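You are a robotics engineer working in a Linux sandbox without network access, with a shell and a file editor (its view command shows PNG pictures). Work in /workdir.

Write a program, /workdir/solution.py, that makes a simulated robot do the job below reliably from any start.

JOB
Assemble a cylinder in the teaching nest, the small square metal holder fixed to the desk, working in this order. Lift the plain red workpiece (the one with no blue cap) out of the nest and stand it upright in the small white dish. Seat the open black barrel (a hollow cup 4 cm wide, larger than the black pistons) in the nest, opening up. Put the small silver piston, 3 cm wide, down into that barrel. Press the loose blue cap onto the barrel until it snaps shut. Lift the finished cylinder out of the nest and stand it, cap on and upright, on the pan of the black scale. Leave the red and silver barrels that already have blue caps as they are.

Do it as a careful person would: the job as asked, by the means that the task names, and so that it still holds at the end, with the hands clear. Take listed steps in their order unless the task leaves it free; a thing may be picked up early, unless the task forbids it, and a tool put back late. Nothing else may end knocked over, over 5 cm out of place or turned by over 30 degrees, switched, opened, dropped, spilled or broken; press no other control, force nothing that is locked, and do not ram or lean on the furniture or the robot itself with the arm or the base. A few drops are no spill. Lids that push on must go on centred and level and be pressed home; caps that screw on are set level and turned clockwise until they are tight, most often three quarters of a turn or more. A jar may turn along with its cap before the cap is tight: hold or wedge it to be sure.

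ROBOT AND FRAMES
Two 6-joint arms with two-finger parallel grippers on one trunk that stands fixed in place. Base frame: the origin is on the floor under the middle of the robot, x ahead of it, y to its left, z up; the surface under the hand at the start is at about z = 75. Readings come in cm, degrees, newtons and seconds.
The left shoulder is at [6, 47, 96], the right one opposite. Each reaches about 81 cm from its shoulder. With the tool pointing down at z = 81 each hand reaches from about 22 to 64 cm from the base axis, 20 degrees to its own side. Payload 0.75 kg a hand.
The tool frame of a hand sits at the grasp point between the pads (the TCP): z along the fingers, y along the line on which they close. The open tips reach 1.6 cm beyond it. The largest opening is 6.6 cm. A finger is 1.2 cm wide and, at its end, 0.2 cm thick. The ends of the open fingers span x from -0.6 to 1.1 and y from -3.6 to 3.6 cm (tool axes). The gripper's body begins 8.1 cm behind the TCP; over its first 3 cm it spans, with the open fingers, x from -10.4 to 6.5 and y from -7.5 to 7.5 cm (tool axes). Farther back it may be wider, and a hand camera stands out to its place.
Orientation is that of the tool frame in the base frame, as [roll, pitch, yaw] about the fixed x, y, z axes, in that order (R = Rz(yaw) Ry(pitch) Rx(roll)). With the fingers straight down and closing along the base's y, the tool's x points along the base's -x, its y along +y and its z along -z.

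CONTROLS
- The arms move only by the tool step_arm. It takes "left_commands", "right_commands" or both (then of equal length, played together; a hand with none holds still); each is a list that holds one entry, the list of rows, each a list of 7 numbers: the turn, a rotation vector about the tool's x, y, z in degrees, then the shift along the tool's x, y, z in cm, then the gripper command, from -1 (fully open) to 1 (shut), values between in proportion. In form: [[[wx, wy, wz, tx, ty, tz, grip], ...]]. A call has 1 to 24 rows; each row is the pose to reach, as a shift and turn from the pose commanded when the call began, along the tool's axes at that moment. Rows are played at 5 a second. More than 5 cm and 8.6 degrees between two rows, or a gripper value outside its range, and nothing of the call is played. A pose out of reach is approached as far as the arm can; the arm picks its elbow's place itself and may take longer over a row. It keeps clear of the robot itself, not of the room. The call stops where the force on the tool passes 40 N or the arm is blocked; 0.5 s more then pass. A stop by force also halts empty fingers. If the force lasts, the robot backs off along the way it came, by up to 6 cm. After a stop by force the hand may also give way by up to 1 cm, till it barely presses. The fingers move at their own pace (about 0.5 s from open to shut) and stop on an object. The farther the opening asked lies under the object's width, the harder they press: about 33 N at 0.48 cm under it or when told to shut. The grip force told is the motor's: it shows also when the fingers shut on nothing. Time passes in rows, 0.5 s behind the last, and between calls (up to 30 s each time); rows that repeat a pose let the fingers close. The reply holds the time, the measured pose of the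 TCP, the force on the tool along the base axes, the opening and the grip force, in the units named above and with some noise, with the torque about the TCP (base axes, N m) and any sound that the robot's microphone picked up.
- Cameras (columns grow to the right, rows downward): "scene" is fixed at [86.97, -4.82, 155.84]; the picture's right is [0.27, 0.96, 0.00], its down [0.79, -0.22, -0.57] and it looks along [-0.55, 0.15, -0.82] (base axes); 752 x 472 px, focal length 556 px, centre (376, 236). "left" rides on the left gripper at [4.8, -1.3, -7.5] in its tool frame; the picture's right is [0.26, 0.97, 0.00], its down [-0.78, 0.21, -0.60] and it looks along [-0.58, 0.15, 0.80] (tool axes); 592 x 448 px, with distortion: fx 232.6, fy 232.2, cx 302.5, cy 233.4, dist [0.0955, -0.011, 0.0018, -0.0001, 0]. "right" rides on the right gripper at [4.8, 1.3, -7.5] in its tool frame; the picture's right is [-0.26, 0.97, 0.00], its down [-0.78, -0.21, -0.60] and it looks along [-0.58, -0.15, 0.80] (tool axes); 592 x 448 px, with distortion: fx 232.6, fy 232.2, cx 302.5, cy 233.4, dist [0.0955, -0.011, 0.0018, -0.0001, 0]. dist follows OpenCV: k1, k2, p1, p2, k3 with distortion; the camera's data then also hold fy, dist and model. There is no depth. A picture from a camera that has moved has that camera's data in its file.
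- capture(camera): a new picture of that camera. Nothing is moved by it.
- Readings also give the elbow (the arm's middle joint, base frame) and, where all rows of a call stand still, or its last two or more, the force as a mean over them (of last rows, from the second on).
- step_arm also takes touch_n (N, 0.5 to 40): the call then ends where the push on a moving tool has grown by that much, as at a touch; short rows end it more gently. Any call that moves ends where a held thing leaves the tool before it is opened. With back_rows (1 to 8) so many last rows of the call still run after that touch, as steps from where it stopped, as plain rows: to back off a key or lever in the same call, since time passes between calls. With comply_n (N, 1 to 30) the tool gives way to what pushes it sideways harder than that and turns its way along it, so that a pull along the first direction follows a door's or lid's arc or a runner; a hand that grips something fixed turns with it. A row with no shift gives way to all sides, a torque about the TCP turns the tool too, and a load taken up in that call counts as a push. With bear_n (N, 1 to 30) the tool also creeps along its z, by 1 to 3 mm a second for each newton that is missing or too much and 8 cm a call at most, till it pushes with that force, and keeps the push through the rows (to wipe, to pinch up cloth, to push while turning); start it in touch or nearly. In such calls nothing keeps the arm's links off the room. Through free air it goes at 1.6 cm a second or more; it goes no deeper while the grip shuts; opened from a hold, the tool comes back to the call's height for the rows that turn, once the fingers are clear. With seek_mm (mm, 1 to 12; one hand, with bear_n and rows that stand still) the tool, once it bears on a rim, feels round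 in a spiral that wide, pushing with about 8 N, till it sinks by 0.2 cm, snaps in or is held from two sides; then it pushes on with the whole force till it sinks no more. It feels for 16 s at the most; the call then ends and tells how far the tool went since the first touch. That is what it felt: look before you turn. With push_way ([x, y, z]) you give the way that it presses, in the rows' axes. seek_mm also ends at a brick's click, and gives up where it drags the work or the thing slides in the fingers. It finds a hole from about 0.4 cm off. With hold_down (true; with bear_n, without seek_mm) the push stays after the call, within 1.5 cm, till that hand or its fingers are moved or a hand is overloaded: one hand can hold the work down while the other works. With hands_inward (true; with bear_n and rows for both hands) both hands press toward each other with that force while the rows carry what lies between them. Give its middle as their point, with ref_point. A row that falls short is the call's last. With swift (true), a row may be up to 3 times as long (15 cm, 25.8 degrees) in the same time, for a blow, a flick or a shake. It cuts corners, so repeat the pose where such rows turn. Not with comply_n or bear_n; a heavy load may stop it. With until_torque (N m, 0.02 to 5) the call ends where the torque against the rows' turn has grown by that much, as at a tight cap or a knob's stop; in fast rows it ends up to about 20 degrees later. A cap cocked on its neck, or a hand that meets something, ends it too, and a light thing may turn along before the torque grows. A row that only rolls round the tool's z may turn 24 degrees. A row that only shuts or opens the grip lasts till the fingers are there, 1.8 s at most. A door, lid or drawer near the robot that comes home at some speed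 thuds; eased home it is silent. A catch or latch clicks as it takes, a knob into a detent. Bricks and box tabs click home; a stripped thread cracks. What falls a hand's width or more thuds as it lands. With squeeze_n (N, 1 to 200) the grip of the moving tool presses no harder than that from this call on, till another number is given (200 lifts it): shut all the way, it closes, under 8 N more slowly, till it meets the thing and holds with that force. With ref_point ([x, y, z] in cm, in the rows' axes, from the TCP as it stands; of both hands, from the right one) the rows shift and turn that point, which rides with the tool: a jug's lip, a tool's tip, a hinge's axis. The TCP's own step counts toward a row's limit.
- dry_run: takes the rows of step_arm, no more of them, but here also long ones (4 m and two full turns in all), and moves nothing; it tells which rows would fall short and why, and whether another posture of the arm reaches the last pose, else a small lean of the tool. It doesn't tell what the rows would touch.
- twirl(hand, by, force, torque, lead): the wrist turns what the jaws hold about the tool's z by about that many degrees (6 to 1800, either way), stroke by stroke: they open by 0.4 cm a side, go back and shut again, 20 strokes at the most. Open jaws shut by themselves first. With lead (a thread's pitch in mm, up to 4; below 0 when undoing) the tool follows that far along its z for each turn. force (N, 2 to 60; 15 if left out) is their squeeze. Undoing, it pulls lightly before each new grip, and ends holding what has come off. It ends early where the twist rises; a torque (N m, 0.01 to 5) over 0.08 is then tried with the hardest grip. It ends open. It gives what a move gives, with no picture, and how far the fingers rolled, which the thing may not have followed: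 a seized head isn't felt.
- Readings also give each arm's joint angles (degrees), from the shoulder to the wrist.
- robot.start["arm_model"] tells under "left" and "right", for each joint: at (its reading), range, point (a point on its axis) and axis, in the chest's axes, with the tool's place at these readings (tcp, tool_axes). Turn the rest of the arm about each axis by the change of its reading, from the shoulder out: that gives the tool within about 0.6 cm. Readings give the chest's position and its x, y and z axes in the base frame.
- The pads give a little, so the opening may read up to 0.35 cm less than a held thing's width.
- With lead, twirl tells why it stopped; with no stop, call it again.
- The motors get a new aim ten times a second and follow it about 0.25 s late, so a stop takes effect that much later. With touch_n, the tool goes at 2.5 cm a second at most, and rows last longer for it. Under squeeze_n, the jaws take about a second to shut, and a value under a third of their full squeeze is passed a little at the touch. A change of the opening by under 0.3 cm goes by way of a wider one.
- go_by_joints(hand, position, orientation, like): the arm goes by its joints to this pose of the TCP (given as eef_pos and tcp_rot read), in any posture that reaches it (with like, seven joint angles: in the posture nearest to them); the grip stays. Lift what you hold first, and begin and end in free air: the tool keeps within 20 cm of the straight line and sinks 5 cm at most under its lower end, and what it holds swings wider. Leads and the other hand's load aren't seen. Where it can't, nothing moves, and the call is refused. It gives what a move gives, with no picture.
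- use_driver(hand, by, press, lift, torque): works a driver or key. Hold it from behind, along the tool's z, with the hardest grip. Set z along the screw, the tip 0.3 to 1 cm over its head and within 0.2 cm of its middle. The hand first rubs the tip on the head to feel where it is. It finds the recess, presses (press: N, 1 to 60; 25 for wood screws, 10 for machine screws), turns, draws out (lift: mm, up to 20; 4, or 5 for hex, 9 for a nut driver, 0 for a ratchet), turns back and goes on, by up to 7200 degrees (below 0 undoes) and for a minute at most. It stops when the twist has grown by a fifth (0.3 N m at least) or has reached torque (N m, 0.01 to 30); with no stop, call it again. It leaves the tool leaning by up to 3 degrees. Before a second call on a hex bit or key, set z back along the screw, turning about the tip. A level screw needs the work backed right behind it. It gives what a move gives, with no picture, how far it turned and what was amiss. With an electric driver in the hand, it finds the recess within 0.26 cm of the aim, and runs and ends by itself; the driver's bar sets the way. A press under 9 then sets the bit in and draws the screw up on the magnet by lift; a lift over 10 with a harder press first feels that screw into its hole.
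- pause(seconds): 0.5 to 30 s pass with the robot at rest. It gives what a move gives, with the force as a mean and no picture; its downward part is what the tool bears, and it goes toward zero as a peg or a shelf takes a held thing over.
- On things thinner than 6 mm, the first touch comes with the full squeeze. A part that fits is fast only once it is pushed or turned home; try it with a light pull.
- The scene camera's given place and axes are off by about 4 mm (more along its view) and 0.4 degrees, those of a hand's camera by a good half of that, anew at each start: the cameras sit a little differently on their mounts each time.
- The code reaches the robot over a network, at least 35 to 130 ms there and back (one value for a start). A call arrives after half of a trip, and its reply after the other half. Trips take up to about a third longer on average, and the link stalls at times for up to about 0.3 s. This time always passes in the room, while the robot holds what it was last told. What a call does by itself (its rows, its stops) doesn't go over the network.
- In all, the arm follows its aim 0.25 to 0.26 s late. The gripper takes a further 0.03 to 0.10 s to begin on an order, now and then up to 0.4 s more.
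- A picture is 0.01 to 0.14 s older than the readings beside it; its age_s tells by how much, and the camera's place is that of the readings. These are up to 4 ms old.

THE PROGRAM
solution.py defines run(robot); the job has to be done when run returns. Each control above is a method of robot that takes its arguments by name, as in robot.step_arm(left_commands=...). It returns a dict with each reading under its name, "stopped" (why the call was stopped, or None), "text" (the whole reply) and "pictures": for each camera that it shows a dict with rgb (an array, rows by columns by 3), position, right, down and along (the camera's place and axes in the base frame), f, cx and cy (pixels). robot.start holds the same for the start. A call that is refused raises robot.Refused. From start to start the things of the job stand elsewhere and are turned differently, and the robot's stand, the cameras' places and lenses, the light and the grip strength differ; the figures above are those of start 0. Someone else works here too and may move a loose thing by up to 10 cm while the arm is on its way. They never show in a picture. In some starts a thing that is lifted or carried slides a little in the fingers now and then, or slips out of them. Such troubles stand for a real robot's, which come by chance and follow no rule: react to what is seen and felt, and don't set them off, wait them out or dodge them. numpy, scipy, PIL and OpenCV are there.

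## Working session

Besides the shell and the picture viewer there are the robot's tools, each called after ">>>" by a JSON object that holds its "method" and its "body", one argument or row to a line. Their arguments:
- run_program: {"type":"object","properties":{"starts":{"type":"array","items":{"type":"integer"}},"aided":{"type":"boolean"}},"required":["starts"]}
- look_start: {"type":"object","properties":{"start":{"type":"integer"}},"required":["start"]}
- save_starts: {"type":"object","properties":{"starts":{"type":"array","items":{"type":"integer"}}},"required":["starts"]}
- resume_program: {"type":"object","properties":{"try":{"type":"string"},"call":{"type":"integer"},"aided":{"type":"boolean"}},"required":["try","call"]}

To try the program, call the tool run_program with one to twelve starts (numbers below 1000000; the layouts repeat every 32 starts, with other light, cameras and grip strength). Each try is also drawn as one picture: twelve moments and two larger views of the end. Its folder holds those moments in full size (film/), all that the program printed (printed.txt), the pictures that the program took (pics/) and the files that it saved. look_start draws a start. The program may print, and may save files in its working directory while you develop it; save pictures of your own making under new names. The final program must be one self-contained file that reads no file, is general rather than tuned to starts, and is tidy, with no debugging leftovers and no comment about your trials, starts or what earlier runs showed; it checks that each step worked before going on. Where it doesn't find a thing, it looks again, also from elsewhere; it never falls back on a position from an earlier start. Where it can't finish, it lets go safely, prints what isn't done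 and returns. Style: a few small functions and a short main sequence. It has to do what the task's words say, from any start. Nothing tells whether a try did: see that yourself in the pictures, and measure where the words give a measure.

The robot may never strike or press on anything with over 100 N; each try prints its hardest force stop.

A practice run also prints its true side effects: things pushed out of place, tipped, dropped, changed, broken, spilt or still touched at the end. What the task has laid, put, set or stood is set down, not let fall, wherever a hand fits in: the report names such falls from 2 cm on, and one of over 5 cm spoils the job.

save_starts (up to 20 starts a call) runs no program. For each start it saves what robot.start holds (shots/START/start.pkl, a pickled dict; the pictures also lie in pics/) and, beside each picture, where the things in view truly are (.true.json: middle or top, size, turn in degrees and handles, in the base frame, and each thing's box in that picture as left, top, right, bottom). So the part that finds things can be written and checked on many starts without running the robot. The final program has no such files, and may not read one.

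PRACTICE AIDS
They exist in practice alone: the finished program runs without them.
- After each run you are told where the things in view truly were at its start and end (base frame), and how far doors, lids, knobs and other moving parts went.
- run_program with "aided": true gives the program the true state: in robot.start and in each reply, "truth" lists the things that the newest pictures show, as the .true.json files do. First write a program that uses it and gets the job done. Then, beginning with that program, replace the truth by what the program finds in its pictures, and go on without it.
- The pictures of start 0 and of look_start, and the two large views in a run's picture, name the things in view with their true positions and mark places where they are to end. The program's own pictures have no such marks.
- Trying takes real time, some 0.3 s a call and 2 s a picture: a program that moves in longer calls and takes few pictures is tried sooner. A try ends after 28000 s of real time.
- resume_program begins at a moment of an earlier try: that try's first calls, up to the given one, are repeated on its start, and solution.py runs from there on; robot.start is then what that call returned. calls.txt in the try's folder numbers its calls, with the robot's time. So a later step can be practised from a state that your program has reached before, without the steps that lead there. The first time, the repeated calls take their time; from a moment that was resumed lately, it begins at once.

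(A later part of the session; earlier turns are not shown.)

View /workdir/tmp/z.png

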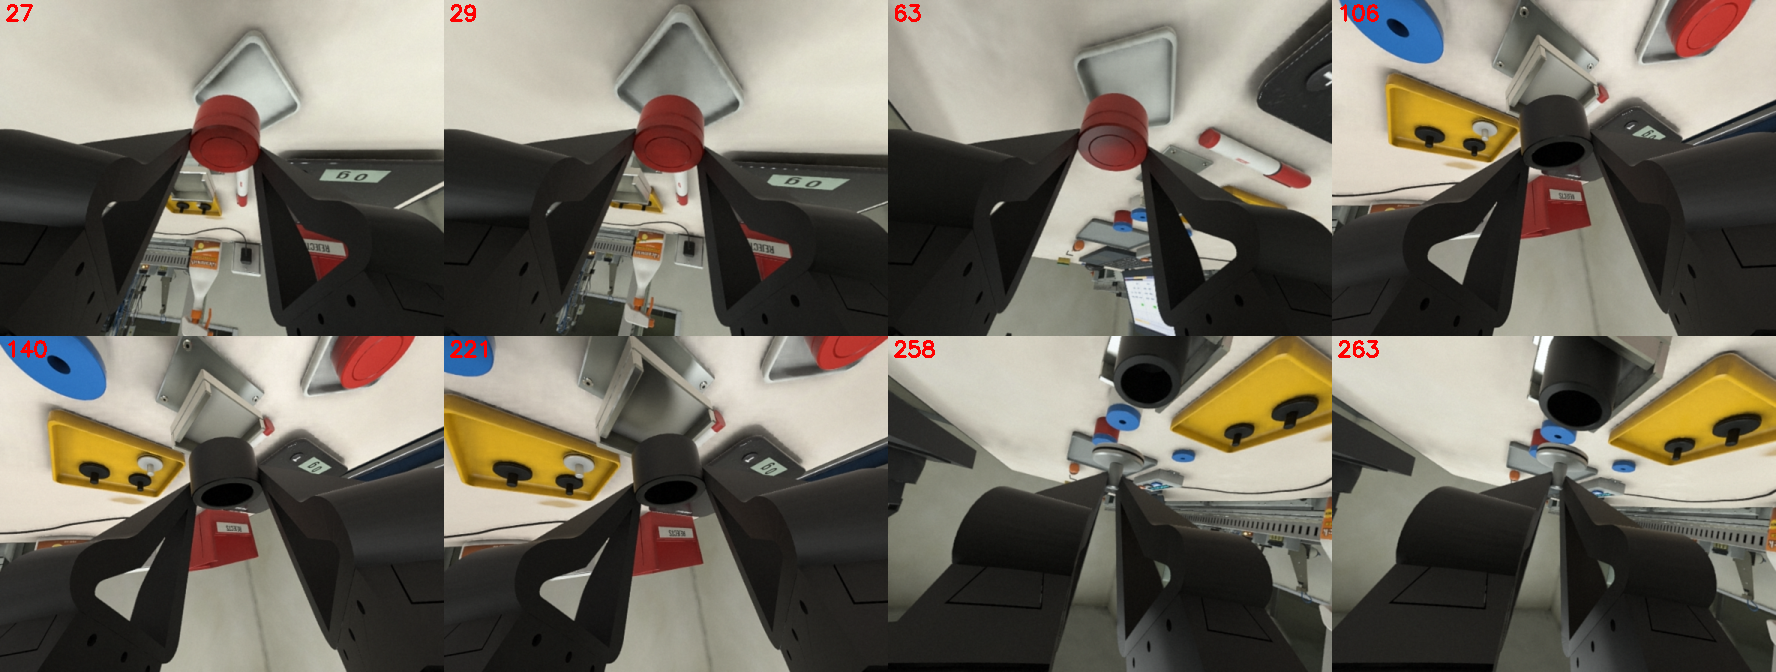

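```bash
cd /workdir && ls dev tmp runs && wc -l dev/*.py && cat dev/c1_geom.py dev/c2_arm.py
```

```text
dev:
base.py
build.sh
c1_geom.py
c2_arm.py
c3_view.py
c4_things.py
c5_hand.py
c6_job.py
e1.py
e2.py
e3.py
e4.py
e5.py
hook.py
kin.py
load.py
old
vis.py
x_common.py
z_end.py

runs:
002_start5
003_start5
004_start5
005_start5
006_start5
007_start0

tmp:
a1.py
a10.py
a2.py
a3.py
a4.py
a5.py
a6.py
a7.py
a8.py
a9.py
b1.py
b10.py
b2.py
b3.py
b4.py
b5.py
b6.py
b7.py
b8.py
b9.py
c1.py
c2.py
c3.py
c4.py
d1.py
d2.py
e1.py
e2.py
e3.py
e4.py
e5.py
e6.py
f1.py
f2.py
f3.py
g1.py
h1.py
h2.py
h3.py
h4.py
m0.png
m1.png
m2.png
mosaic.py
y.png
z.png
zoom.py
   66 dev/base.py
   91 dev/c1_geom.py
  141 dev/c2_arm.py
  130 dev/c3_view.py
  139 dev/c4_things.py
  203 dev/c5_hand.py
  205 dev/c6_job.py
   31 dev/e1.py
   25 dev/e2.py
   18 dev/e3.py
   28 dev/e4.py
   33 dev/e5.py
   33 dev/hook.py
   29 dev/kin.py
   60 dev/load.py
   61 dev/vis.py
   61 dev/x_common.py
    1 dev/z_end.py
 1355 total
"""Assemble a cylinder in the teaching nest and stand it on the scale.

Things are found in the scene picture and then measured from close by with the camera of the
hand that works on them, so that the errors of the arm's readings cancel. Units: cm, degrees.
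"""
from dataclasses import dataclass, field
from functools import cached_property

import cv2
import numpy as np
from scipy.spatial import cKDTree
from scipy.spatial.transform import Rotation

UP = np.array([0.0, 0.0, 1.0])
DESK = 75.0
CRUISE = 87.5                            # least height of a travelling hand
OPEN = 6.6                               # widest gap of the fingers
PINCH = np.array([0.3, 0.0, 1.1])        # middle of the fingertips' pads, tool frame


class Trouble(Exception):
    """A step did not work."""


class Missing(Trouble):
    """A thing is not where it seemed to be."""

    def __init__(self, thing, pose):
        super().__init__(f"the {thing.name} is not at {pose.p.round(1)}")
        self.thing, self.pose = thing, pose


# ---------------------------------------------------------------- geometry

def unit(v):
    return v / np.linalg.norm(v, axis=-1, keepdims=True)


def turn(rotvec):
    return Rotation.from_rotvec(rotvec, degrees=True).as_matrix()


def rotvec(R):
    return Rotation.from_matrix(R).as_rotvec(degrees=True)


def swing(a, b):
    """The smallest turn that takes direction a to direction b."""
    return Rotation.align_vectors([b], [a])[0].as_matrix()


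def angle(a, b):
    return np.degrees(np.arccos(np.clip(unit(a) @ unit(b), -1, 1)))


def grid(*axes):
    return np.stack(np.meshgrid(*axes, indexing="ij"), -1)


@dataclass
class Pose:
    p: np.ndarray
    R: np.ndarray = field(default_factory=lambda: np.eye(3))

    def __matmul__(self, other):
        if isinstance(other, Pose):
            return Pose(self @ other.p, self.R @ other.R)
        return np.asarray(other) @ self.R.T + self.p

    def __add__(self, shift):
        return Pose(self.p + shift, self.R)

    @property
    def inv(self):
        return Pose(-self.p @ self.R, self.R.T)

    @property
    def axis(self):
        return self.R[:, 2]


def leaning(heading, lean):
    """Tool axes with the fingers closing level and leaning from straight down toward heading."""
    return turn([0, 0, heading]) @ turn([0, 180 - lean, 0])


def in_fingers(points, gap, margin):
    """Which points (tool frame) lie in the two wedge-shaped fingers."""
    x, y, back = points[..., 0], np.abs(points[..., 1]) - gap / 2, 1.6 - points[..., 2]
    return ((back > -margin) & (back < 6.5) & (y > -margin) & (y < 0.28 + 0.45 * back + margin)
            & (x > -0.16 - 0.33 * back - margin) & (x < 0.8 + 0.25 * back + margin))


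# ---------------------------------------------------------------- arms

class Arm:
    """One arm, moved by its joints so that the friction of each can be made up for."""

    JOINTS = [0, 1, 3, 4, 5, 6]
    # Degrees by which each joint's command must lead it, to turn it forward and backward.
    LEAD = np.array([[0.15, -0.3, 0.1, 0.2, 0.15, 0.25], [-0.15, -2.7, -0.6, -0.2, -0.5, -0.2]])
    STIFFNESS = np.array([0.75, 4.6, 4.0, 0.18, 1.3, 0.18])     # N m for each degree that a joint gives

    def __init__(self, robot, name):
        self.robot, self.name = robot, name
        start, model = robot.start, robot.start["arm_model"][name]
        chest = Pose(np.array(start["chest position"]), np.array(start["chest axes"]).T)
        self.zero = np.array(model["at"])[self.JOINTS]
        self.limits = np.array(model["range"])[self.JOINTS].T
        self.points = chest @ np.array(model["point"])[self.JOINTS]
        self.axes = unit(np.array(model["axis"])[self.JOINTS] @ chest.R.T)
        self.home = Pose(chest @ model["tcp"], turn(rotvec(chest.R @ np.array(model["tool_axes"]).T)))
        self.shoulder = self.points[1]
        self.skew = Pose(np.zeros(3))       # the tool as it truly stands, in the axes of its reading
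        self.lead, self.opening, self.command, self.heard = self.LEAD.copy(), OPEN, None, ""
        self.read(start)

    def forward(self, q):
        """Tool pose and Jacobian at joint angles q."""
        link, points, axes = Pose(np.zeros(3)), [], []
        for point, axis, R in zip(self.points, self.axes, turn(self.axes * (q - self.zero)[:, None])):
            points.append(link @ point)
            axes.append(link.R @ axis)
            link = link @ Pose(point - R @ point, R)
        tool = link @ self.home @ self.skew
        return tool, np.c_[np.radians(np.cross(axes, tool.p - points)), axes].T

    def inverse(self, pose, q):
        """Joint angles near q that reach the pose."""
        q = np.array(q, float)
        for _ in range(60):
            at, jacobian = self.forward(q)
            miss = np.r_[pose.p - at.p, rotvec(pose.R @ at.R.T)]
            if np.abs(miss).max() < 1e-3:
                return q
            step = np.linalg.solve(jacobian.T @ jacobian + 1e-5 * np.eye(6), jacobian.T @ miss)
            q += step * min(1, 20 / np.abs(step).max())
        raise Trouble(f"the {self.name} arm does not reach {pose.p.round(1)}")

    def posture(self, pose):
        """The joint angles for a pose, with the wrist bent the way it is at the start."""
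        q = self.inverse(pose, self.zero)
        if q[4] < 0:
            q = q * [1, 1, 1, 1, -1, 1] + [0, 0, 0, 180, 0, 180]
        return self.inverse(pose, (q + 180) % 360 - 180)

    def read(self, reply):
        self.gap = reply[f"{self.name}_finger_gap"]
        self.heard += str(reply.get("heard", ""))
        R = Rotation.from_euler("xyz", reply[f"{self.name}_tcp_rot"], degrees=True).as_matrix()
        self.pose = Pose(np.array(reply[f"{self.name}_eef_pos"]), R) @ self.skew
        self.q = self.inverse(self.pose, np.array(reply[f"{self.name}_joint angles"])[self.JOINTS])

    def anchor(self):
        """Command the arm to stay where it is, so that the commanded pose is known."""
        pose = self.forward(self.q + self.lead.mean(0))[0] @ self.skew.inv
        self.read(self.robot.go_by_joints(
            hand=self.name, position=pose.p.tolist(), like=np.insert(self.q, 2, 0).tolist(),
            orientation=Rotation.from_matrix(pose.R).as_euler("xyz", degrees=True).tolist()))
        self.command = pose

    def play(self, path):
        """Command the joint angles of path, one a row."""
        if self.command is None:
            self.anchor()
        poses = [self.command]
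        for q in path:
            poses += between(poses[-1], self.forward(q)[0] @ self.skew.inv, 4.5, 8.0)
        for first in range(1, len(poses), 24):
            steps = [poses[first - 1].inv @ pose for pose in poses[first:first + 24]]
            rows = [[*rotvec(s.R).tolist(), *s.p.tolist(), 1 - 2 * self.opening / OPEN] for s in steps]
            self.command = None
            reply = self.robot.step_arm(**{f"{self.name}_commands": [rows]})
            self.read(reply)
            if reply["stopped"]:
                raise Trouble(f"the {self.name} arm was stopped: {reply['stopped']}")
        self.command = poses[-1]

    def move(self, *poses, pace=2.0, free=True):
        """Go through the poses on straight lines, at pace cm a row, and come to rest."""
        path, last = [self.q], self.pose
        for pose in poses:
            for step in between(last, pose, pace, 6.0):
                q = self.inverse(step, path[-1])
                strides = np.abs(q - path[-1]) / np.repeat([2 * pace, 8], 3)
                path += list(np.linspace(path[-1], q, 2 + int(strides.max()))[1:])
            last = pose
        path = np.array(path)
        way = np.tanh(np.diff(path, axis=0) / 0.03)
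        middle, half = self.lead.mean(0), (self.lead[0] - self.lead[1]) / 2
        rows = path[1:] + middle + half * way
        self.play([path[0] + middle + half * way[0], *rows, rows[-1], rows[-1], rows[-1], path[-1] + middle])
        if free:
            self.lead += 0.6 * np.clip(path[-1] - self.q, -0.5, 0.5) * np.array([way[-1] > 0.7, way[-1] < -0.7])
            self.lead = self.lead.clip(self.LEAD - 1, self.LEAD + 1)
            self.lead[0] = np.maximum(self.lead[0], self.lead[1] + 0.1)

    def settle(self, pose, within):
        """Move to the pose and correct till the readings are that near it."""
        for _ in range(8):
            self.move(pose, pace=1.0)
            if np.linalg.norm(self.pose @ PINCH - pose @ PINCH) < within:
                return

    def travel(self, pose):
        """Rise above the things on the desk, swing over by the joints, and come down to the pose."""
        def high(p):
            return p + UP * max(0, CRUISE - p.p[2])

        first, last = self.inverse(high(self.pose), self.q), self.posture(high(pose))
        path = np.linspace(first, last, 2 + int(np.abs(last - first).max() / 5))
        self.move(*[high(self.forward(q)[0]) for q in path], pose, pace=2.5)

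    def grip(self, opening):
        """Let the arm rest, then move the fingers."""
        for self.opening in (self.opening, opening):
            self.play([self.q + self.lead.mean(0)] * 3)

    def press(self, point, force):
        """Push down with about that force at the point, which rests on something firm."""
        jacobian = self.forward(self.q)[1]
        lever = np.cross(point - self.pose.p, -UP)
        torques = force / 100 * (jacobian[3:].T @ lever - np.degrees(jacobian[2]))
        rest = self.q + self.lead.mean(0)
        self.play([rest + share * torques / self.STIFFNESS for share in (0.3, 0.6, 1, 1, 1, 1)])


def between(a, b, length, degrees):
    """Poses on the way from a to b, at most that far apart; the last is b."""
    spin = rotvec(b.R @ a.R.T)
    count = int(max(np.linalg.norm(b.p - a.p) / length, np.linalg.norm(spin) / degrees)) + 1
    return [Pose(a.p + (b.p - a.p) * k / count, turn(spin * k / count) @ a.R) for k in range(1, count + 1)]
```

```bash
cd /workdir && cat dev/c3_view.py dev/c4_things.py
```

```text
# ---------------------------------------------------------------- pictures

def camera_pose(picture):
    return Pose(np.array(picture["position"], float),
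                turn(rotvec(np.column_stack([picture[k] for k in ("right", "down", "along")]))))


def sample(image, pixels):
    """The image's values at an array of pixel positions."""
    flat = np.clip(pixels, -1e4, 1e4).astype(np.float32).reshape(-1, pixels.shape[-2], 2)
    values = cv2.remap(image, flat, None, cv2.INTER_CUBIC, borderMode=cv2.BORDER_REPLICATE)
    return values.reshape(pixels.shape[:-1] + image.shape[2:])


class View:
    """A picture with its camera's model and with what stands in the way."""

    def __init__(self, picture, pose=None, tool=None, gap=OPEN):
        self.picture, self.pose, self.tool, self.gap = picture, pose or camera_pose(picture), tool, gap
        rgb = picture["rgb"].astype(np.float32)
        grey = rgb.min(2)
        low, high = np.percentile(grey, [85, 97])
        self.rgb = rgb / rgb[(grey >= low) & (grey <= high)].mean(0)      # the desk is white
        self.light = self.rgb ** 2.2
        self.grain = 0.004 + np.median(np.linalg.norm(np.diff(cv2.blur(self.rgb, (1, 3)), axis=1), axis=2))
        self.free = np.pad(np.ones(np.array(grey.shape) - 6, np.float32), 3)

    def project(self, points):
        c, q = self.picture, self.pose.inv @ points
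        x, y = np.moveaxis(np.clip(q[..., :2] / np.maximum(q[..., 2:], 0.01), -2, 2), -1, 0)
        k1, k2, p1, p2, k3 = c.get("dist", np.zeros(5))
        r2 = x * x + y * y
        gain = 1 + r2 * (k1 + r2 * (k2 + r2 * k3))
        return np.stack([(x * gain + 2 * p1 * x * y + p2 * (r2 + 2 * x * x)) * c["f"] + c["cx"],
                         (y * gain + p1 * (r2 + 2 * y * y) + 2 * p2 * x * y) * c.get("fy", c["f"]) + c["cy"]], -1)

    def cover(self, part, pose):
        """Leave out the piece of the picture that this part fills."""
        rings = [circle(radius + 0.15, z)[:, :3] for radius, *ends in part.bodies for z in ends]
        cv2.fillConvexPoly(self.free, cv2.convexHull(self.project(pose @ np.vstack(rings)).astype(np.int32)), 0)
        return self

    def shows(self, points):
        """Which points lie in the free part of the picture and not behind the fingers."""
        shown = sample(self.free, self.project(points)) > 0.5
        if self.tool is not None:
            eye = self.tool.inv @ self.pose.p
            rays = self.tool.inv @ points - eye
            for z in np.arange(-4.5, 1.65, 0.2):
                reach = (z - eye[2]) / np.maximum(rays[..., 2:], 0.01)
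                shown &= ~(in_fingers(eye + reach * rays, self.gap, 0.1) & (reach[..., 0] < 0.97))
        return shown

    def edges(self, points, tangents, contrast, reach):
        """For each point of an outline, the nearby edge: its pixel, its normal and how clear it is."""
        pixels = self.project(points)
        along = unit(self.project(points + 0.01 * tangents) - pixels + 1e-9)
        normals = along[:, ::-1] * [1, -1]
        offsets = np.arange(-reach - 1.75, reach + 1.8, 0.25)
        line = pixels[:, None] + offsets[:, None] * normals[:, None]
        offsets = offsets[3:-3]

        def steps(image):
            profile = sum(sample(image, line + side * along[:, None]) for side in (-1, 0, 1)) / 3
            step = profile[:, 6:] - profile[:, :-6]
            return np.where(contrast == 0, np.linalg.norm(step, axis=2), np.maximum(0, contrast * step.sum(2) / 1.7))

        # Only in linear light does an edge lie at the same place whatever is behind it.
        top = steps(self.light)
        left, right = np.roll(top, 2, 1), np.roll(top, -2, 1)
        places = offsets + (right - left) / np.maximum(4 * (2 * top - left - right), 1e-9)
        peak = (np.abs(places - offsets) < 0.2) & (top > left) & (np.abs(offsets) <= reach)
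        strength = peak * steps(self.rgb) / self.grain
        best = np.arange(len(points)), np.argmax(strength * (1 - 0.6 * (offsets / reach) ** 2), 1)
        shift = np.clip(places[best], -reach, reach)
        return pixels + shift[:, None] * normals, normals, np.clip((strength[best] - 1.5) / 4, 0, 1)


def fit(view, outline, pose, shift=3.0, tilt=6.0, reaches=(5, 3.5, 2.5, 1.5, 1.5)):
    """Fit outline(eye) to the picture's edges, starting from pose, which is good to about shift
    and tilt. Returns the pose and the share of the outline that lies on an edge."""
    guess, doubt = pose, np.r_[np.broadcast_to(shift, 3), np.broadcast_to(tilt, 3)]
    for reach in reaches:
        marks = outline(pose.inv @ view.pose.p)
        shown = view.shows(pose @ marks[:, :3])
        if shown.mean() < 0.25:
            return pose, 0.0
        local, tangents, contrast = np.split(marks[shown], [3, 6], axis=1)
        found, normals, trust = view.edges(pose @ local, tangents @ pose.R.T, contrast, reach)

        def misses(p):
            return ((view.project(p @ local) - found) * normals).sum(1)

        def nudged(d):
            return Pose(pose.p + d[:3], turn(d[3:]) @ pose.R)

        slope = np.array([(misses(nudged(d)) - misses(pose)) / 0.01 for d in 0.01 * np.eye(6)]).T
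        for _ in range(4):
            miss = misses(pose)
            weight = trust / (1 + (miss / (0.25 * reach)) ** 2) / (0.6 * reach) ** 2
            drift = np.r_[pose.p - guess.p, rotvec(pose.R @ guess.R.T)]
            pose = nudged(-np.linalg.solve(slope.T @ (slope * weight[:, None]) + np.diag(doubt ** -2.0),
                                           slope.T @ (weight * miss) + drift / doubt ** 2))
    return pose, np.mean(np.sqrt(trust) / (1 + (misses(pose) / 0.6) ** 4))


# An outline has a row for each of its points: place, tangent, and +1 or -1 where it is
# known that the picture is lighter or darker on its left.

def lines(*corners, spacing=0.15, contrast=0):
    """The outline that runs straight from corner to corner."""
    rows = []
    for a, b in zip(np.array(corners[:-1], float), np.array(corners[1:], float)):
        count = max(2, round(np.linalg.norm(b - a) / spacing))
        rows += [[*(a + (b - a) * k / (count + 1)), *unit(b - a), contrast] for k in range(1, count + 1)]
    return np.array(rows)


def circle(radius, z, angles=np.radians(np.arange(0, 360, 3)), contrast=0):
    """The outline of a level circle at these angles (radians)."""
    cos, sin, one = np.cos(angles), np.sin(angles), np.ones_like(angles)
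    return np.c_[radius * cos, radius * sin, z * one, -sin, cos, 0 * one, contrast * one]


def rectangle(x, y, z, corner, **options):
    """The straight sides of a level rectangle with these half widths and round corners."""
    sides = [[corner - x, -y, z], [x - corner, -y, z]], [[x, corner - y, z], [x, y - corner, z]]
    return np.vstack([lines(*np.array(side) * [flip, flip, 1], **options) for side in sides for flip in (1, -1)])


# ---------------------------------------------------------------- things

@dataclass(eq=False)
class Thing:
    """Something on the desk. Its pose is that of the middle of its underside, with z upward."""
    name: str
    colour: str
    face: np.ndarray            # the level outline by which it is spotted
    ground: str = "any"         # the colour around it
    yaws: tuple = (0,)          # the turns in which it is looked for
    seat: tuple = (0, 0, 0)     # where it bears what is put on it

    def outline(self, eye):
        """The edges that show from the point eye."""
        return self.face


@dataclass(eq=False)
class Part(Thing):
    """A round part."""
    bodies: tuple = ()          # its stacked cylinders: radius, from, to
    rims: tuple = ()            # its circular edges: radius, height, arc (0 far, 180 near), contrast
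    width: float = 4.0          # where it is gripped
    pinch: float = 2.0          # height at which it is gripped

    def outline(self, eye):
        far, distance, pieces = np.arctan2(-eye[1], -eye[0]), np.hypot(eye[0], eye[1]), []
        for radius, z, first, last, contrast in self.rims:
            arc = np.radians(np.arange(first + 2, last, 5 / np.sqrt(radius)))
            pieces.append(circle(radius, z, far + np.r_[arc, -arc], contrast))
        for radius, low, high in self.bodies:
            for side in (-1, 1) if high - low > 0.5 and distance > 2 * radius else ():
                a = far + side * np.arccos(-radius / distance)
                x, y = radius * np.cos(a), radius * np.sin(a)
                pieces.append(lines([x, y, low + 0.05], [x, y, high - 0.05], spacing=0.12))
        return np.vstack(pieces)


@dataclass(eq=False)
class Fixture(Thing):
    """A thing made of boxes, each given by its lowest and highest corner."""
    boxes: tuple = ()

    @cached_property
    def edges(self):
        return np.vstack([lines(corners[a], corners[a | b], spacing=0.2)
                          for corners in (grid(*np.transpose(box)).reshape(8, 3) for box in self.boxes)
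                          for a in range(8) for b in (1, 2, 4) if not a & b])

    def outline(self, eye):
        inner = np.array(self.boxes) + [[0.02], [-0.02]]
        crossings = (inner[:, :, None] - self.edges[:, :3]) / (eye - self.edges[:, :3] + 1e-9)
        return self.edges[~(crossings.max(1).min(2) > crossings.min(1).max(2).clip(0)).any(0)]


WORKPIECE = Part("red workpiece", "red", circle(2.0, 2.5), bodies=[(2.0, 0, 2.5)], rims=[
    (1.94, 2.5, 0, 85, 0), (2.0, 2.4, 115, 180, 0), (2.0, 0.12, 110, 180, 0), (1.255, 2.5, 0, 180, 0)])
BARREL = Part("black barrel", "black", circle(2.0, 2.5), seat=(0, 0, 2.5), bodies=[(2.0, 0, 2.5)], rims=[
    (2.01, 2.49, 0, 180, 0), (1.55, 2.5, 0, 180, 0), (2.0, 0.1, 110, 180, 0)])
PISTON = Part("silver piston", "silver", circle(1.42, 0.57), width=0.8, pinch=1.65,
              bodies=[(1.47, 0, 0.6), (0.4, 0.6, 2.0)], rims=[
    (1.395, 0.56, 18, 75, 0), (1.465, 0.53, 120, 180, 0), (1.48, 0.385, 100, 180, 1),
    (1.48, 0.235, 100, 180, -1), (1.465, 0.055, 110, 180, 0), (0.32, 2.0, 0, 180, 0)])
CAP = Part("loose blue cap", "blue", circle(1.97, 1.1), width=3.95, pinch=1.15, bodies=[(2.0, 0.3, 1.1)], rims=[
    (1.955, 1.1, 0, 180, 0), (0.44, 1.1, 0, 180, 0), (2.0, 0.33, 110, 180, 0)])
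CYLINDER = Part("finished cylinder", "blue", circle(1.97, 3.3), bodies=[(2.0, 0, 3.3)], rims=[
    (1.955, 3.3, 0, 180, 0), (0.44, 3.3, 0, 180, 0), (2.0, 2.52, 110, 180, 0), (2.0, 0.1, 110, 180, 0)])
DISH = Thing("white dish", "white",
             np.vstack([rectangle(3.2, 3.2, 1.0, 0.5, contrast=-1), rectangle(3.46, 3.46, 1.0, 0.7)]),
             ground="white", yaws=range(0, 90, 6), seat=(0, 0, 0.4))
SCALE = Thing("scale", "black", rectangle(11, 8.5, 1.8, 2.0, spacing=0.4, contrast=1),
              ground="white", yaws=range(0, 180, 4), seat=(0, 0, 1.8))
NEST = Fixture("nest", "any",
               np.vstack([lines([-2.6, -y, 4.93], [y - 0.3, -y, 4.93], [y - 0.3, y, 4.93], [-2.6, y, 4.93]) for y in (2.6, 3.0)]),
               yaws=range(0, 360, 6), seat=(-0.2, 0, 3.8), boxes=[
    [(-3.0, -3.92, 0), (3.0, 3.92, 0.18)], [(-2.72, -3, 3), (2.72, 3, 3.8)], [(2.3, -3, 3.8), (2.72, 3, 4.93)],
    [(-2.66, -3, 3.8), (2.3, -2.6, 4.93)], [(-2.66, 2.6, 3.8), (2.3, 3, 4.93)]])


def colour_map(rgb, colour):
    """How much each pixel has that colour, from 0 to 1."""
    r, g, b = np.moveaxis(rgb, -1, 0)
    most, least = rgb.max(-1), rgb.min(-1)
    value = {"red": lambda: ((r - np.maximum(g, b)) / (r + 0.1) - 0.2) / 0.2,
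             "blue": lambda: ((b - r) / (b + 0.1) - 0.2) / 0.15,
             "black": lambda: np.minimum((0.5 - most) / 0.2, (0.16 - most + least) / 0.06),
             "silver": lambda: np.minimum((least - 0.25) / 0.15, (0.3 - (most - least) / (most + 0.1)) / 0.12),
             "white": lambda: (least - 0.35) / 0.5,
             "any": lambda: np.ones_like(r)}
    return np.clip(value[colour](), 0, 1)


def plan_view(view, z, middle, reach, cell):
    """The picture as seen from above, on the level z: its points, their colours, and which show."""
    steps = np.arange(-reach, reach, cell)
    points = grid(middle[0] + steps, middle[1] + steps, [z])[:, :, 0]
    return points, sample(view.rgb, view.project(points)), view.shows(points).astype(np.float32)


def likeness(rgb, shown, thing, cell):
    """For each yaw and each place in a plan view, how well the thing's face fits in outline and colour."""
    smooth = cv2.GaussianBlur(rgb, (0, 0), 0.8)
    dx, dy = np.gradient(smooth, axis=(0, 1))
    xx, yy, xy = (dx * dx).sum(2), (dy * dy).sum(2), (dx * dy).sum(2)
    size = xx + yy + (0.04 * (0.3 + smooth.mean(2))) ** 2
    colour, ground = colour_map(rgb, thing.colour), colour_map(rgb, thing.ground)
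    half = int(np.linalg.norm(thing.face[:, :2], axis=1).max() / cell) + 6

    def mean(image, kernel, weights=1, least=0.3):
        total = cv2.filter2D(image * shown, -1, kernel * weights / kernel.sum(), borderType=cv2.BORDER_CONSTANT)
        return total / cv2.filter2D(shown, -1, kernel / kernel.sum(), borderType=cv2.BORDER_CONSTANT).clip(least)

    for yaw in thing.yaws:
        R = turn([0, 0, yaw])
        cells = np.round((thing.face[:, :3] @ R.T)[:, :2] / cell).astype(np.int32) + half
        tx, ty, _ = (thing.face[:, 3:6] @ R.T).T
        border, straight, slanted, area = np.zeros((4, 2 * half + 1, 2 * half + 1), np.float32)
        for kernel, values in ((border, 1), (straight, ty * ty - tx * tx), (slanted, -2 * tx * ty)):
            kernel[tuple(cells.T)] = values
        cv2.fillConvexPoly(area, cv2.convexHull(cells[:, ::-1].copy()), 1)
        around = cv2.dilate(area, np.ones((11, 11))) - cv2.dilate(area, np.ones((7, 7)))
        edge = mean((xx - yy) / size, border, straight, 0.6) + mean(2 * xy / size, border, slanted, 0.6)
        yield edge * (1.25 * mean(colour, area)).clip(0, 1) * (1.25 * mean(ground, around)).clip(0, 1)


def spot(view, thing, levels, middle, reach, count):
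    """Places within reach of middle where the thing may stand on one of the levels: (score, pose), best first."""
    radius, height = np.linalg.norm(thing.face[:, :2], axis=1).max(), thing.face[0, 2]
    cell, places = max(0.125, radius / 35), []
    for level in levels:
        points, rgb, shown = plan_view(view, level + height, middle, reach + radius, cell)
        scores = np.array(list(likeness(rgb, shown, thing, cell)))
        best = scores.max(0) * (np.linalg.norm(points[..., :2] - middle[:2], axis=-1) < reach)
        for i, j in np.argwhere((best == cv2.dilate(best, np.ones((15, 15)))) & (best > 0.1)):
            yaw = thing.yaws[np.argmax(scores[:, i, j])]
            places.append((best[i, j], Pose(points[i, j] - height * UP, turn([0, 0, yaw]))))
    return sorted(places, key=lambda place: -place[0])[:count]
```

```bash
cd /workdir && cat dev/c5_hand.py
```

```text
# ---------------------------------------------------------------- hands

FINGERTIPS = np.vstack([lines(*np.array(corners) * [1, side, 1], spacing=0.1) for side in (1, -1) for corners in (
    [[-1.08, 3.555, -0.9], [-0.16, 3.3, 1.6], [0.8, 3.3, 1.6]], [[0.8, 3.576, 1.6], [1.19, 4.472, -0.4]])])


def grasp(part, foot, R):
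    """The pose of a tool with axes R that grips the part standing on the point foot."""
    return Pose(foot + part.pinch * UP - R @ PINCH, R)


def hover(tool):
    """From above and a little behind a tool pose, the camera sees what lies under it."""
    return tool + 5 * UP + 2 * np.cross(UP, tool.R[:, 1])


class Hand(Arm):
    """An arm that picks parts up and sets them down, guided by its own camera."""

    def __init__(self, robot, name):
        super().__init__(robot, name)
        picture = robot.start["pictures"][name]
        self.mount = self.eye = self.pose.inv @ camera_pose(picture)        # as given, and as it is
        self.backdrop, self.calibrated = picture["rgb"], 0
        self.part = self.held = self.source = None      # what it holds, how, and where it took it

    def look(self):
        """A view from the hand's camera; it also renews the tool's pose."""
        picture = self.robot.capture(camera=self.name)["pictures"][self.name]
        self.pose = camera_pose(picture) @ self.mount.inv @ self.skew
        self.q = self.inverse(self.pose, self.q)
        if self.gap > OPEN - 0.1 and self.calibrated < 0.9:
            self.calibrate(picture)
        view = View(picture, self.pose @ self.eye, self.pose, self.gap)
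        return self.check_held(view) if self.part else view

    def calibrate(self, picture):
        """Find from the open fingertips how far the camera sits off its given place."""
        self.backdrop = np.maximum(self.backdrop, picture["rgb"])
        view = View({**picture, "rgb": self.backdrop}, self.mount)
        points, tangents = FINGERTIPS[:, :3], FINGERTIPS[:, 3:6]
        along = unit(view.project(points + 0.01 * tangents) - view.project(points))
        outward = 2 * along[:, ::-1] * [1, -1] * np.sign(points[:, 1:2])
        shifts = grid(*[np.arange(-0.8, 0.81, 0.08)] * 3).reshape(-1, 1, 3)
        pixels, light = view.project(points + shifts), np.log(view.rgb.max(2) + 0.1)
        steps = np.clip(sample(light, pixels + outward) - sample(light, pixels - outward), -0.7, 0.7)
        guess = Pose(shifts[np.argmax(np.abs(steps.mean(1))), 0])
        fingers, share = fit(view, lambda eye: FINGERTIPS, guess, 0.5, 0.05, (3, 2, 1.5))
        note(self.name, "calibrate", -fingers.p, share)
        if share > max(0.6, self.calibrated):
            self.eye, self.calibrated = self.mount + -fingers.p, share

    def level(self, pose):
        """Correct the tool's skew by a thing that stands upright. Returns its corrected pose."""
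        seen = self.pose.inv @ pose
        skew = rotvec(self.skew.R @ self.pose.R.T @ swing(pose.axis, UP) @ self.pose.R)
        self.skew = Pose(np.zeros(3), turn(skew * min(1, 9 / (np.linalg.norm(skew) + 1e-9))))
        self.pose = self.forward(self.q)[0]
        return self.pose @ seen

    def measure(self, thing, expected, reach=4.0):
        """Find the thing near where it is expected."""
        view = self.look()
        places = spot(view, thing, expected.p[2] + np.arange(-1, 1.1, 0.4), expected.p, reach, 12)
        fits = [(*fit(view, thing.outline, pose), score) for score, pose in places]
        pose, share, score = max(fits, key=lambda f: f[1] * f[2] ** 0.5, default=(expected, 0, 0))
        note(self.name, "measure", thing.name, pose.p, np.degrees(pose.axis[:2]), share, score)
        if share < 0.45 or score < 0.3 or angle(pose.axis, UP) > 12 or abs(pose.p[2] - expected.p[2]) > 1.3:
            raise Missing(thing, expected)
        return self.level(pose)

    def follow(self, thing, last):
        """Measure the thing again after a short move."""
        pose, share = fit(self.look(), thing.outline, last, 0.5, 2.0)
        note(self.name, "follow", thing.name, pose.p, np.degrees(pose.axis[:2]), share, "skew", rotvec(self.skew.R))
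        return self.level(pose) if share > 0.5 else self.measure(thing, last, 1.5)

    def check_held(self, view):
        """Measure how the part lies in the fingers now, and leave it out of the view."""
        part, last = self.part, self.pose @ self.held
        if abs(self.gap - part.width + 0.12) > 0.4:
            raise Trouble(f"the {part.name} is not in the fingers")
        pose, share = fit(view, part.outline, last, [0.08, 0.08, 0.5], 3.0)
        if share < 0.65:
            pad = self.pose @ Pose(PINCH)
            guesses = [pad @ Pose(np.zeros(3), turn([0, spin, 0])) @ pad.inv @ last + slide * UP
                       for spin in (0, -12, 12, -24, 24) for slide in (0, -0.4, -0.8)]
            other, best = max((fit(view, part.outline, guess, 0.5) for guess in guesses), key=lambda f: f[1])
            if best > share + 0.08:
                pose, share = other, best
        note(self.name, "held", (self.pose.inv @ pose).p, (self.pose.inv @ pose).axis, share, self.gap)
        if share < 0.4:
            raise Trouble(f"the {part.name} lies askew in the fingers")
        self.held = self.pose.inv @ pose
        return view.cover(part, pose)

    def carrying(self, point, R):
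        """The tool pose, with axes near R, in which the held part stands upright on the point."""
        R = swing(R @ self.held.axis, UP) @ R
        return Pose(point - R @ self.held.p, R)

    def pick(self, part, expected, R):
        self.travel(hover(grasp(part, expected.p, R)))
        pose = self.measure(part, expected)
        self.opening = part.width + 1.6
        for height, within in ((3.2, 0.4), (1.2, 0.25)):
            self.settle(grasp(part, pose.p + height * UP, R), within)
            pose = self.follow(part, pose)
        self.settle(grasp(part, pose.p, R), 0.12)
        pose = self.follow(part, pose)
        if np.linalg.norm(self.pose @ PINCH - pose @ (part.pinch * UP)) > 0.3:
            self.settle(grasp(part, pose.p, R), 0.12)
        held = self.pose.inv @ pose
        note("grasp", self.pose @ PINCH - pose @ (part.pinch * UP), held.p)
        self.part, self.held, self.source = part, held + [0, -(held @ (part.pinch * UP))[1], 0], (pose.p, R)
        self.grip(0)
        self.move(self.pose + 3 * UP, pace=0.8)
        self.look()

    def bring(self, base, expected, R):
        """Carry the held part to just over the base thing's seat. Returns that point."""
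        self.travel(hover(self.carrying(expected @ base.seat, R)))
        if base is SCALE:
            self.look()
            return expected @ base.seat
        pose = self.measure(base, expected)
        for height, within in ((3.5, 0.4), (2.2, 0.15)):
            self.settle(self.carrying(pose @ base.seat + height * UP, R), within)
            pose = self.follow(base, pose)
        return pose @ base.seat

    def lower(self, point, R, depth):
        """Lower the held part toward that far under the point. Returns how high over it it stays."""
        self.move(self.carrying(point - depth * UP, R), pace=0.35, free=False)
        note("lower", depth, (self.pose @ self.held).p - point)
        return (self.pose @ self.held).p[2] - point[2]

    def set_down(self, point, R):
        """Lower the held part till it bears on what lies at the point, and let go."""
        self.settle(self.carrying(point + 1.5 * UP, R), 0.15)
        for depth in (0.7, 1.3, 1.9, 2.5):
            height = self.lower(point, R, depth)
            if height + depth > 0.45:
                break
        if height > 0.7 and self.source:
            raise Trouble(f"the {self.part.name} does not go down")
        self.release()

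    def offer(self, rim, R):
        """Hold the part just over the barrel's rim, anew and a little elsewhere each time."""
        forward = np.cross(R[:, 1], UP)
        for ahead, aside in ((0, 0), (0, 0), (-0.12, 0), (0.12, 0), (0, 0.12), (0, -0.12), (-0.24, 0), (0.24, 0)):
            aim = rim + ahead * forward + aside * R[:, 1]
            self.settle(self.carrying(aim + 0.45 * UP, R), 0.05)
            note("offer", (self.pose @ self.held).p - aim)
            yield aim
            self.move(self.carrying(rim + 2.2 * UP, R), pace=0.6)
            self.settle(self.carrying(rim + 2.2 * UP, R), 0.15)
            rim = self.follow(BARREL, Pose(rim - BARREL.seat)) @ BARREL.seat
        raise Trouble(f"the {self.part.name} does not go into the barrel")

    def insert(self, rim, R):
        """Put the held piston down into the barrel, as far as the fingers reach."""
        for aim in self.offer(rim, R):
            if self.lower(aim, R, 0.7) < -0.3 and self.lower(aim, R, 1.5) < -0.8:
                return self.release()

    def press_on(self, rim, R):
        """Set the held cap on the barrel and press till it snaps."""
        for aim in self.offer(rim, R):
            self.heard = ""
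            self.lower(aim, R, 0.7)
            for force in (6, 12, 20):
                if "snap" not in self.heard:
                    self.press(aim, force)
                    note("press", force, (self.pose @ self.held).p - aim, self.heard)
            if "snap" in self.heard:
                return self.release()

    def release(self):
        """Open the fingers a little and draw them up."""
        opening = self.part.width + min(1.2, 0.6 * self.part.width)
        self.part = None
        self.grip(opening)
        self.move(self.pose + 3 * UP, pace=0.6)

    def put_back(self):
        """Set what the hand still holds down where it was taken."""
        if self.part and self.gap > 0.3:
            (point, R), self.source = self.source, None
            self.travel(self.carrying(point + 3 * UP, R))
            self.set_down(point, R)
        self.part = None

    def park(self):
        """Go out of the way of the other arm and of the scene camera."""
        side = np.sign(self.shoulder[1])
        rest = Pose(self.shoulder + [29, -13 * side, 2], leaning(-24 * side, 0))
        if np.linalg.norm(self.pose.p - rest.p) > 2:
            self.travel(rest)
            self.grip(OPEN)
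```

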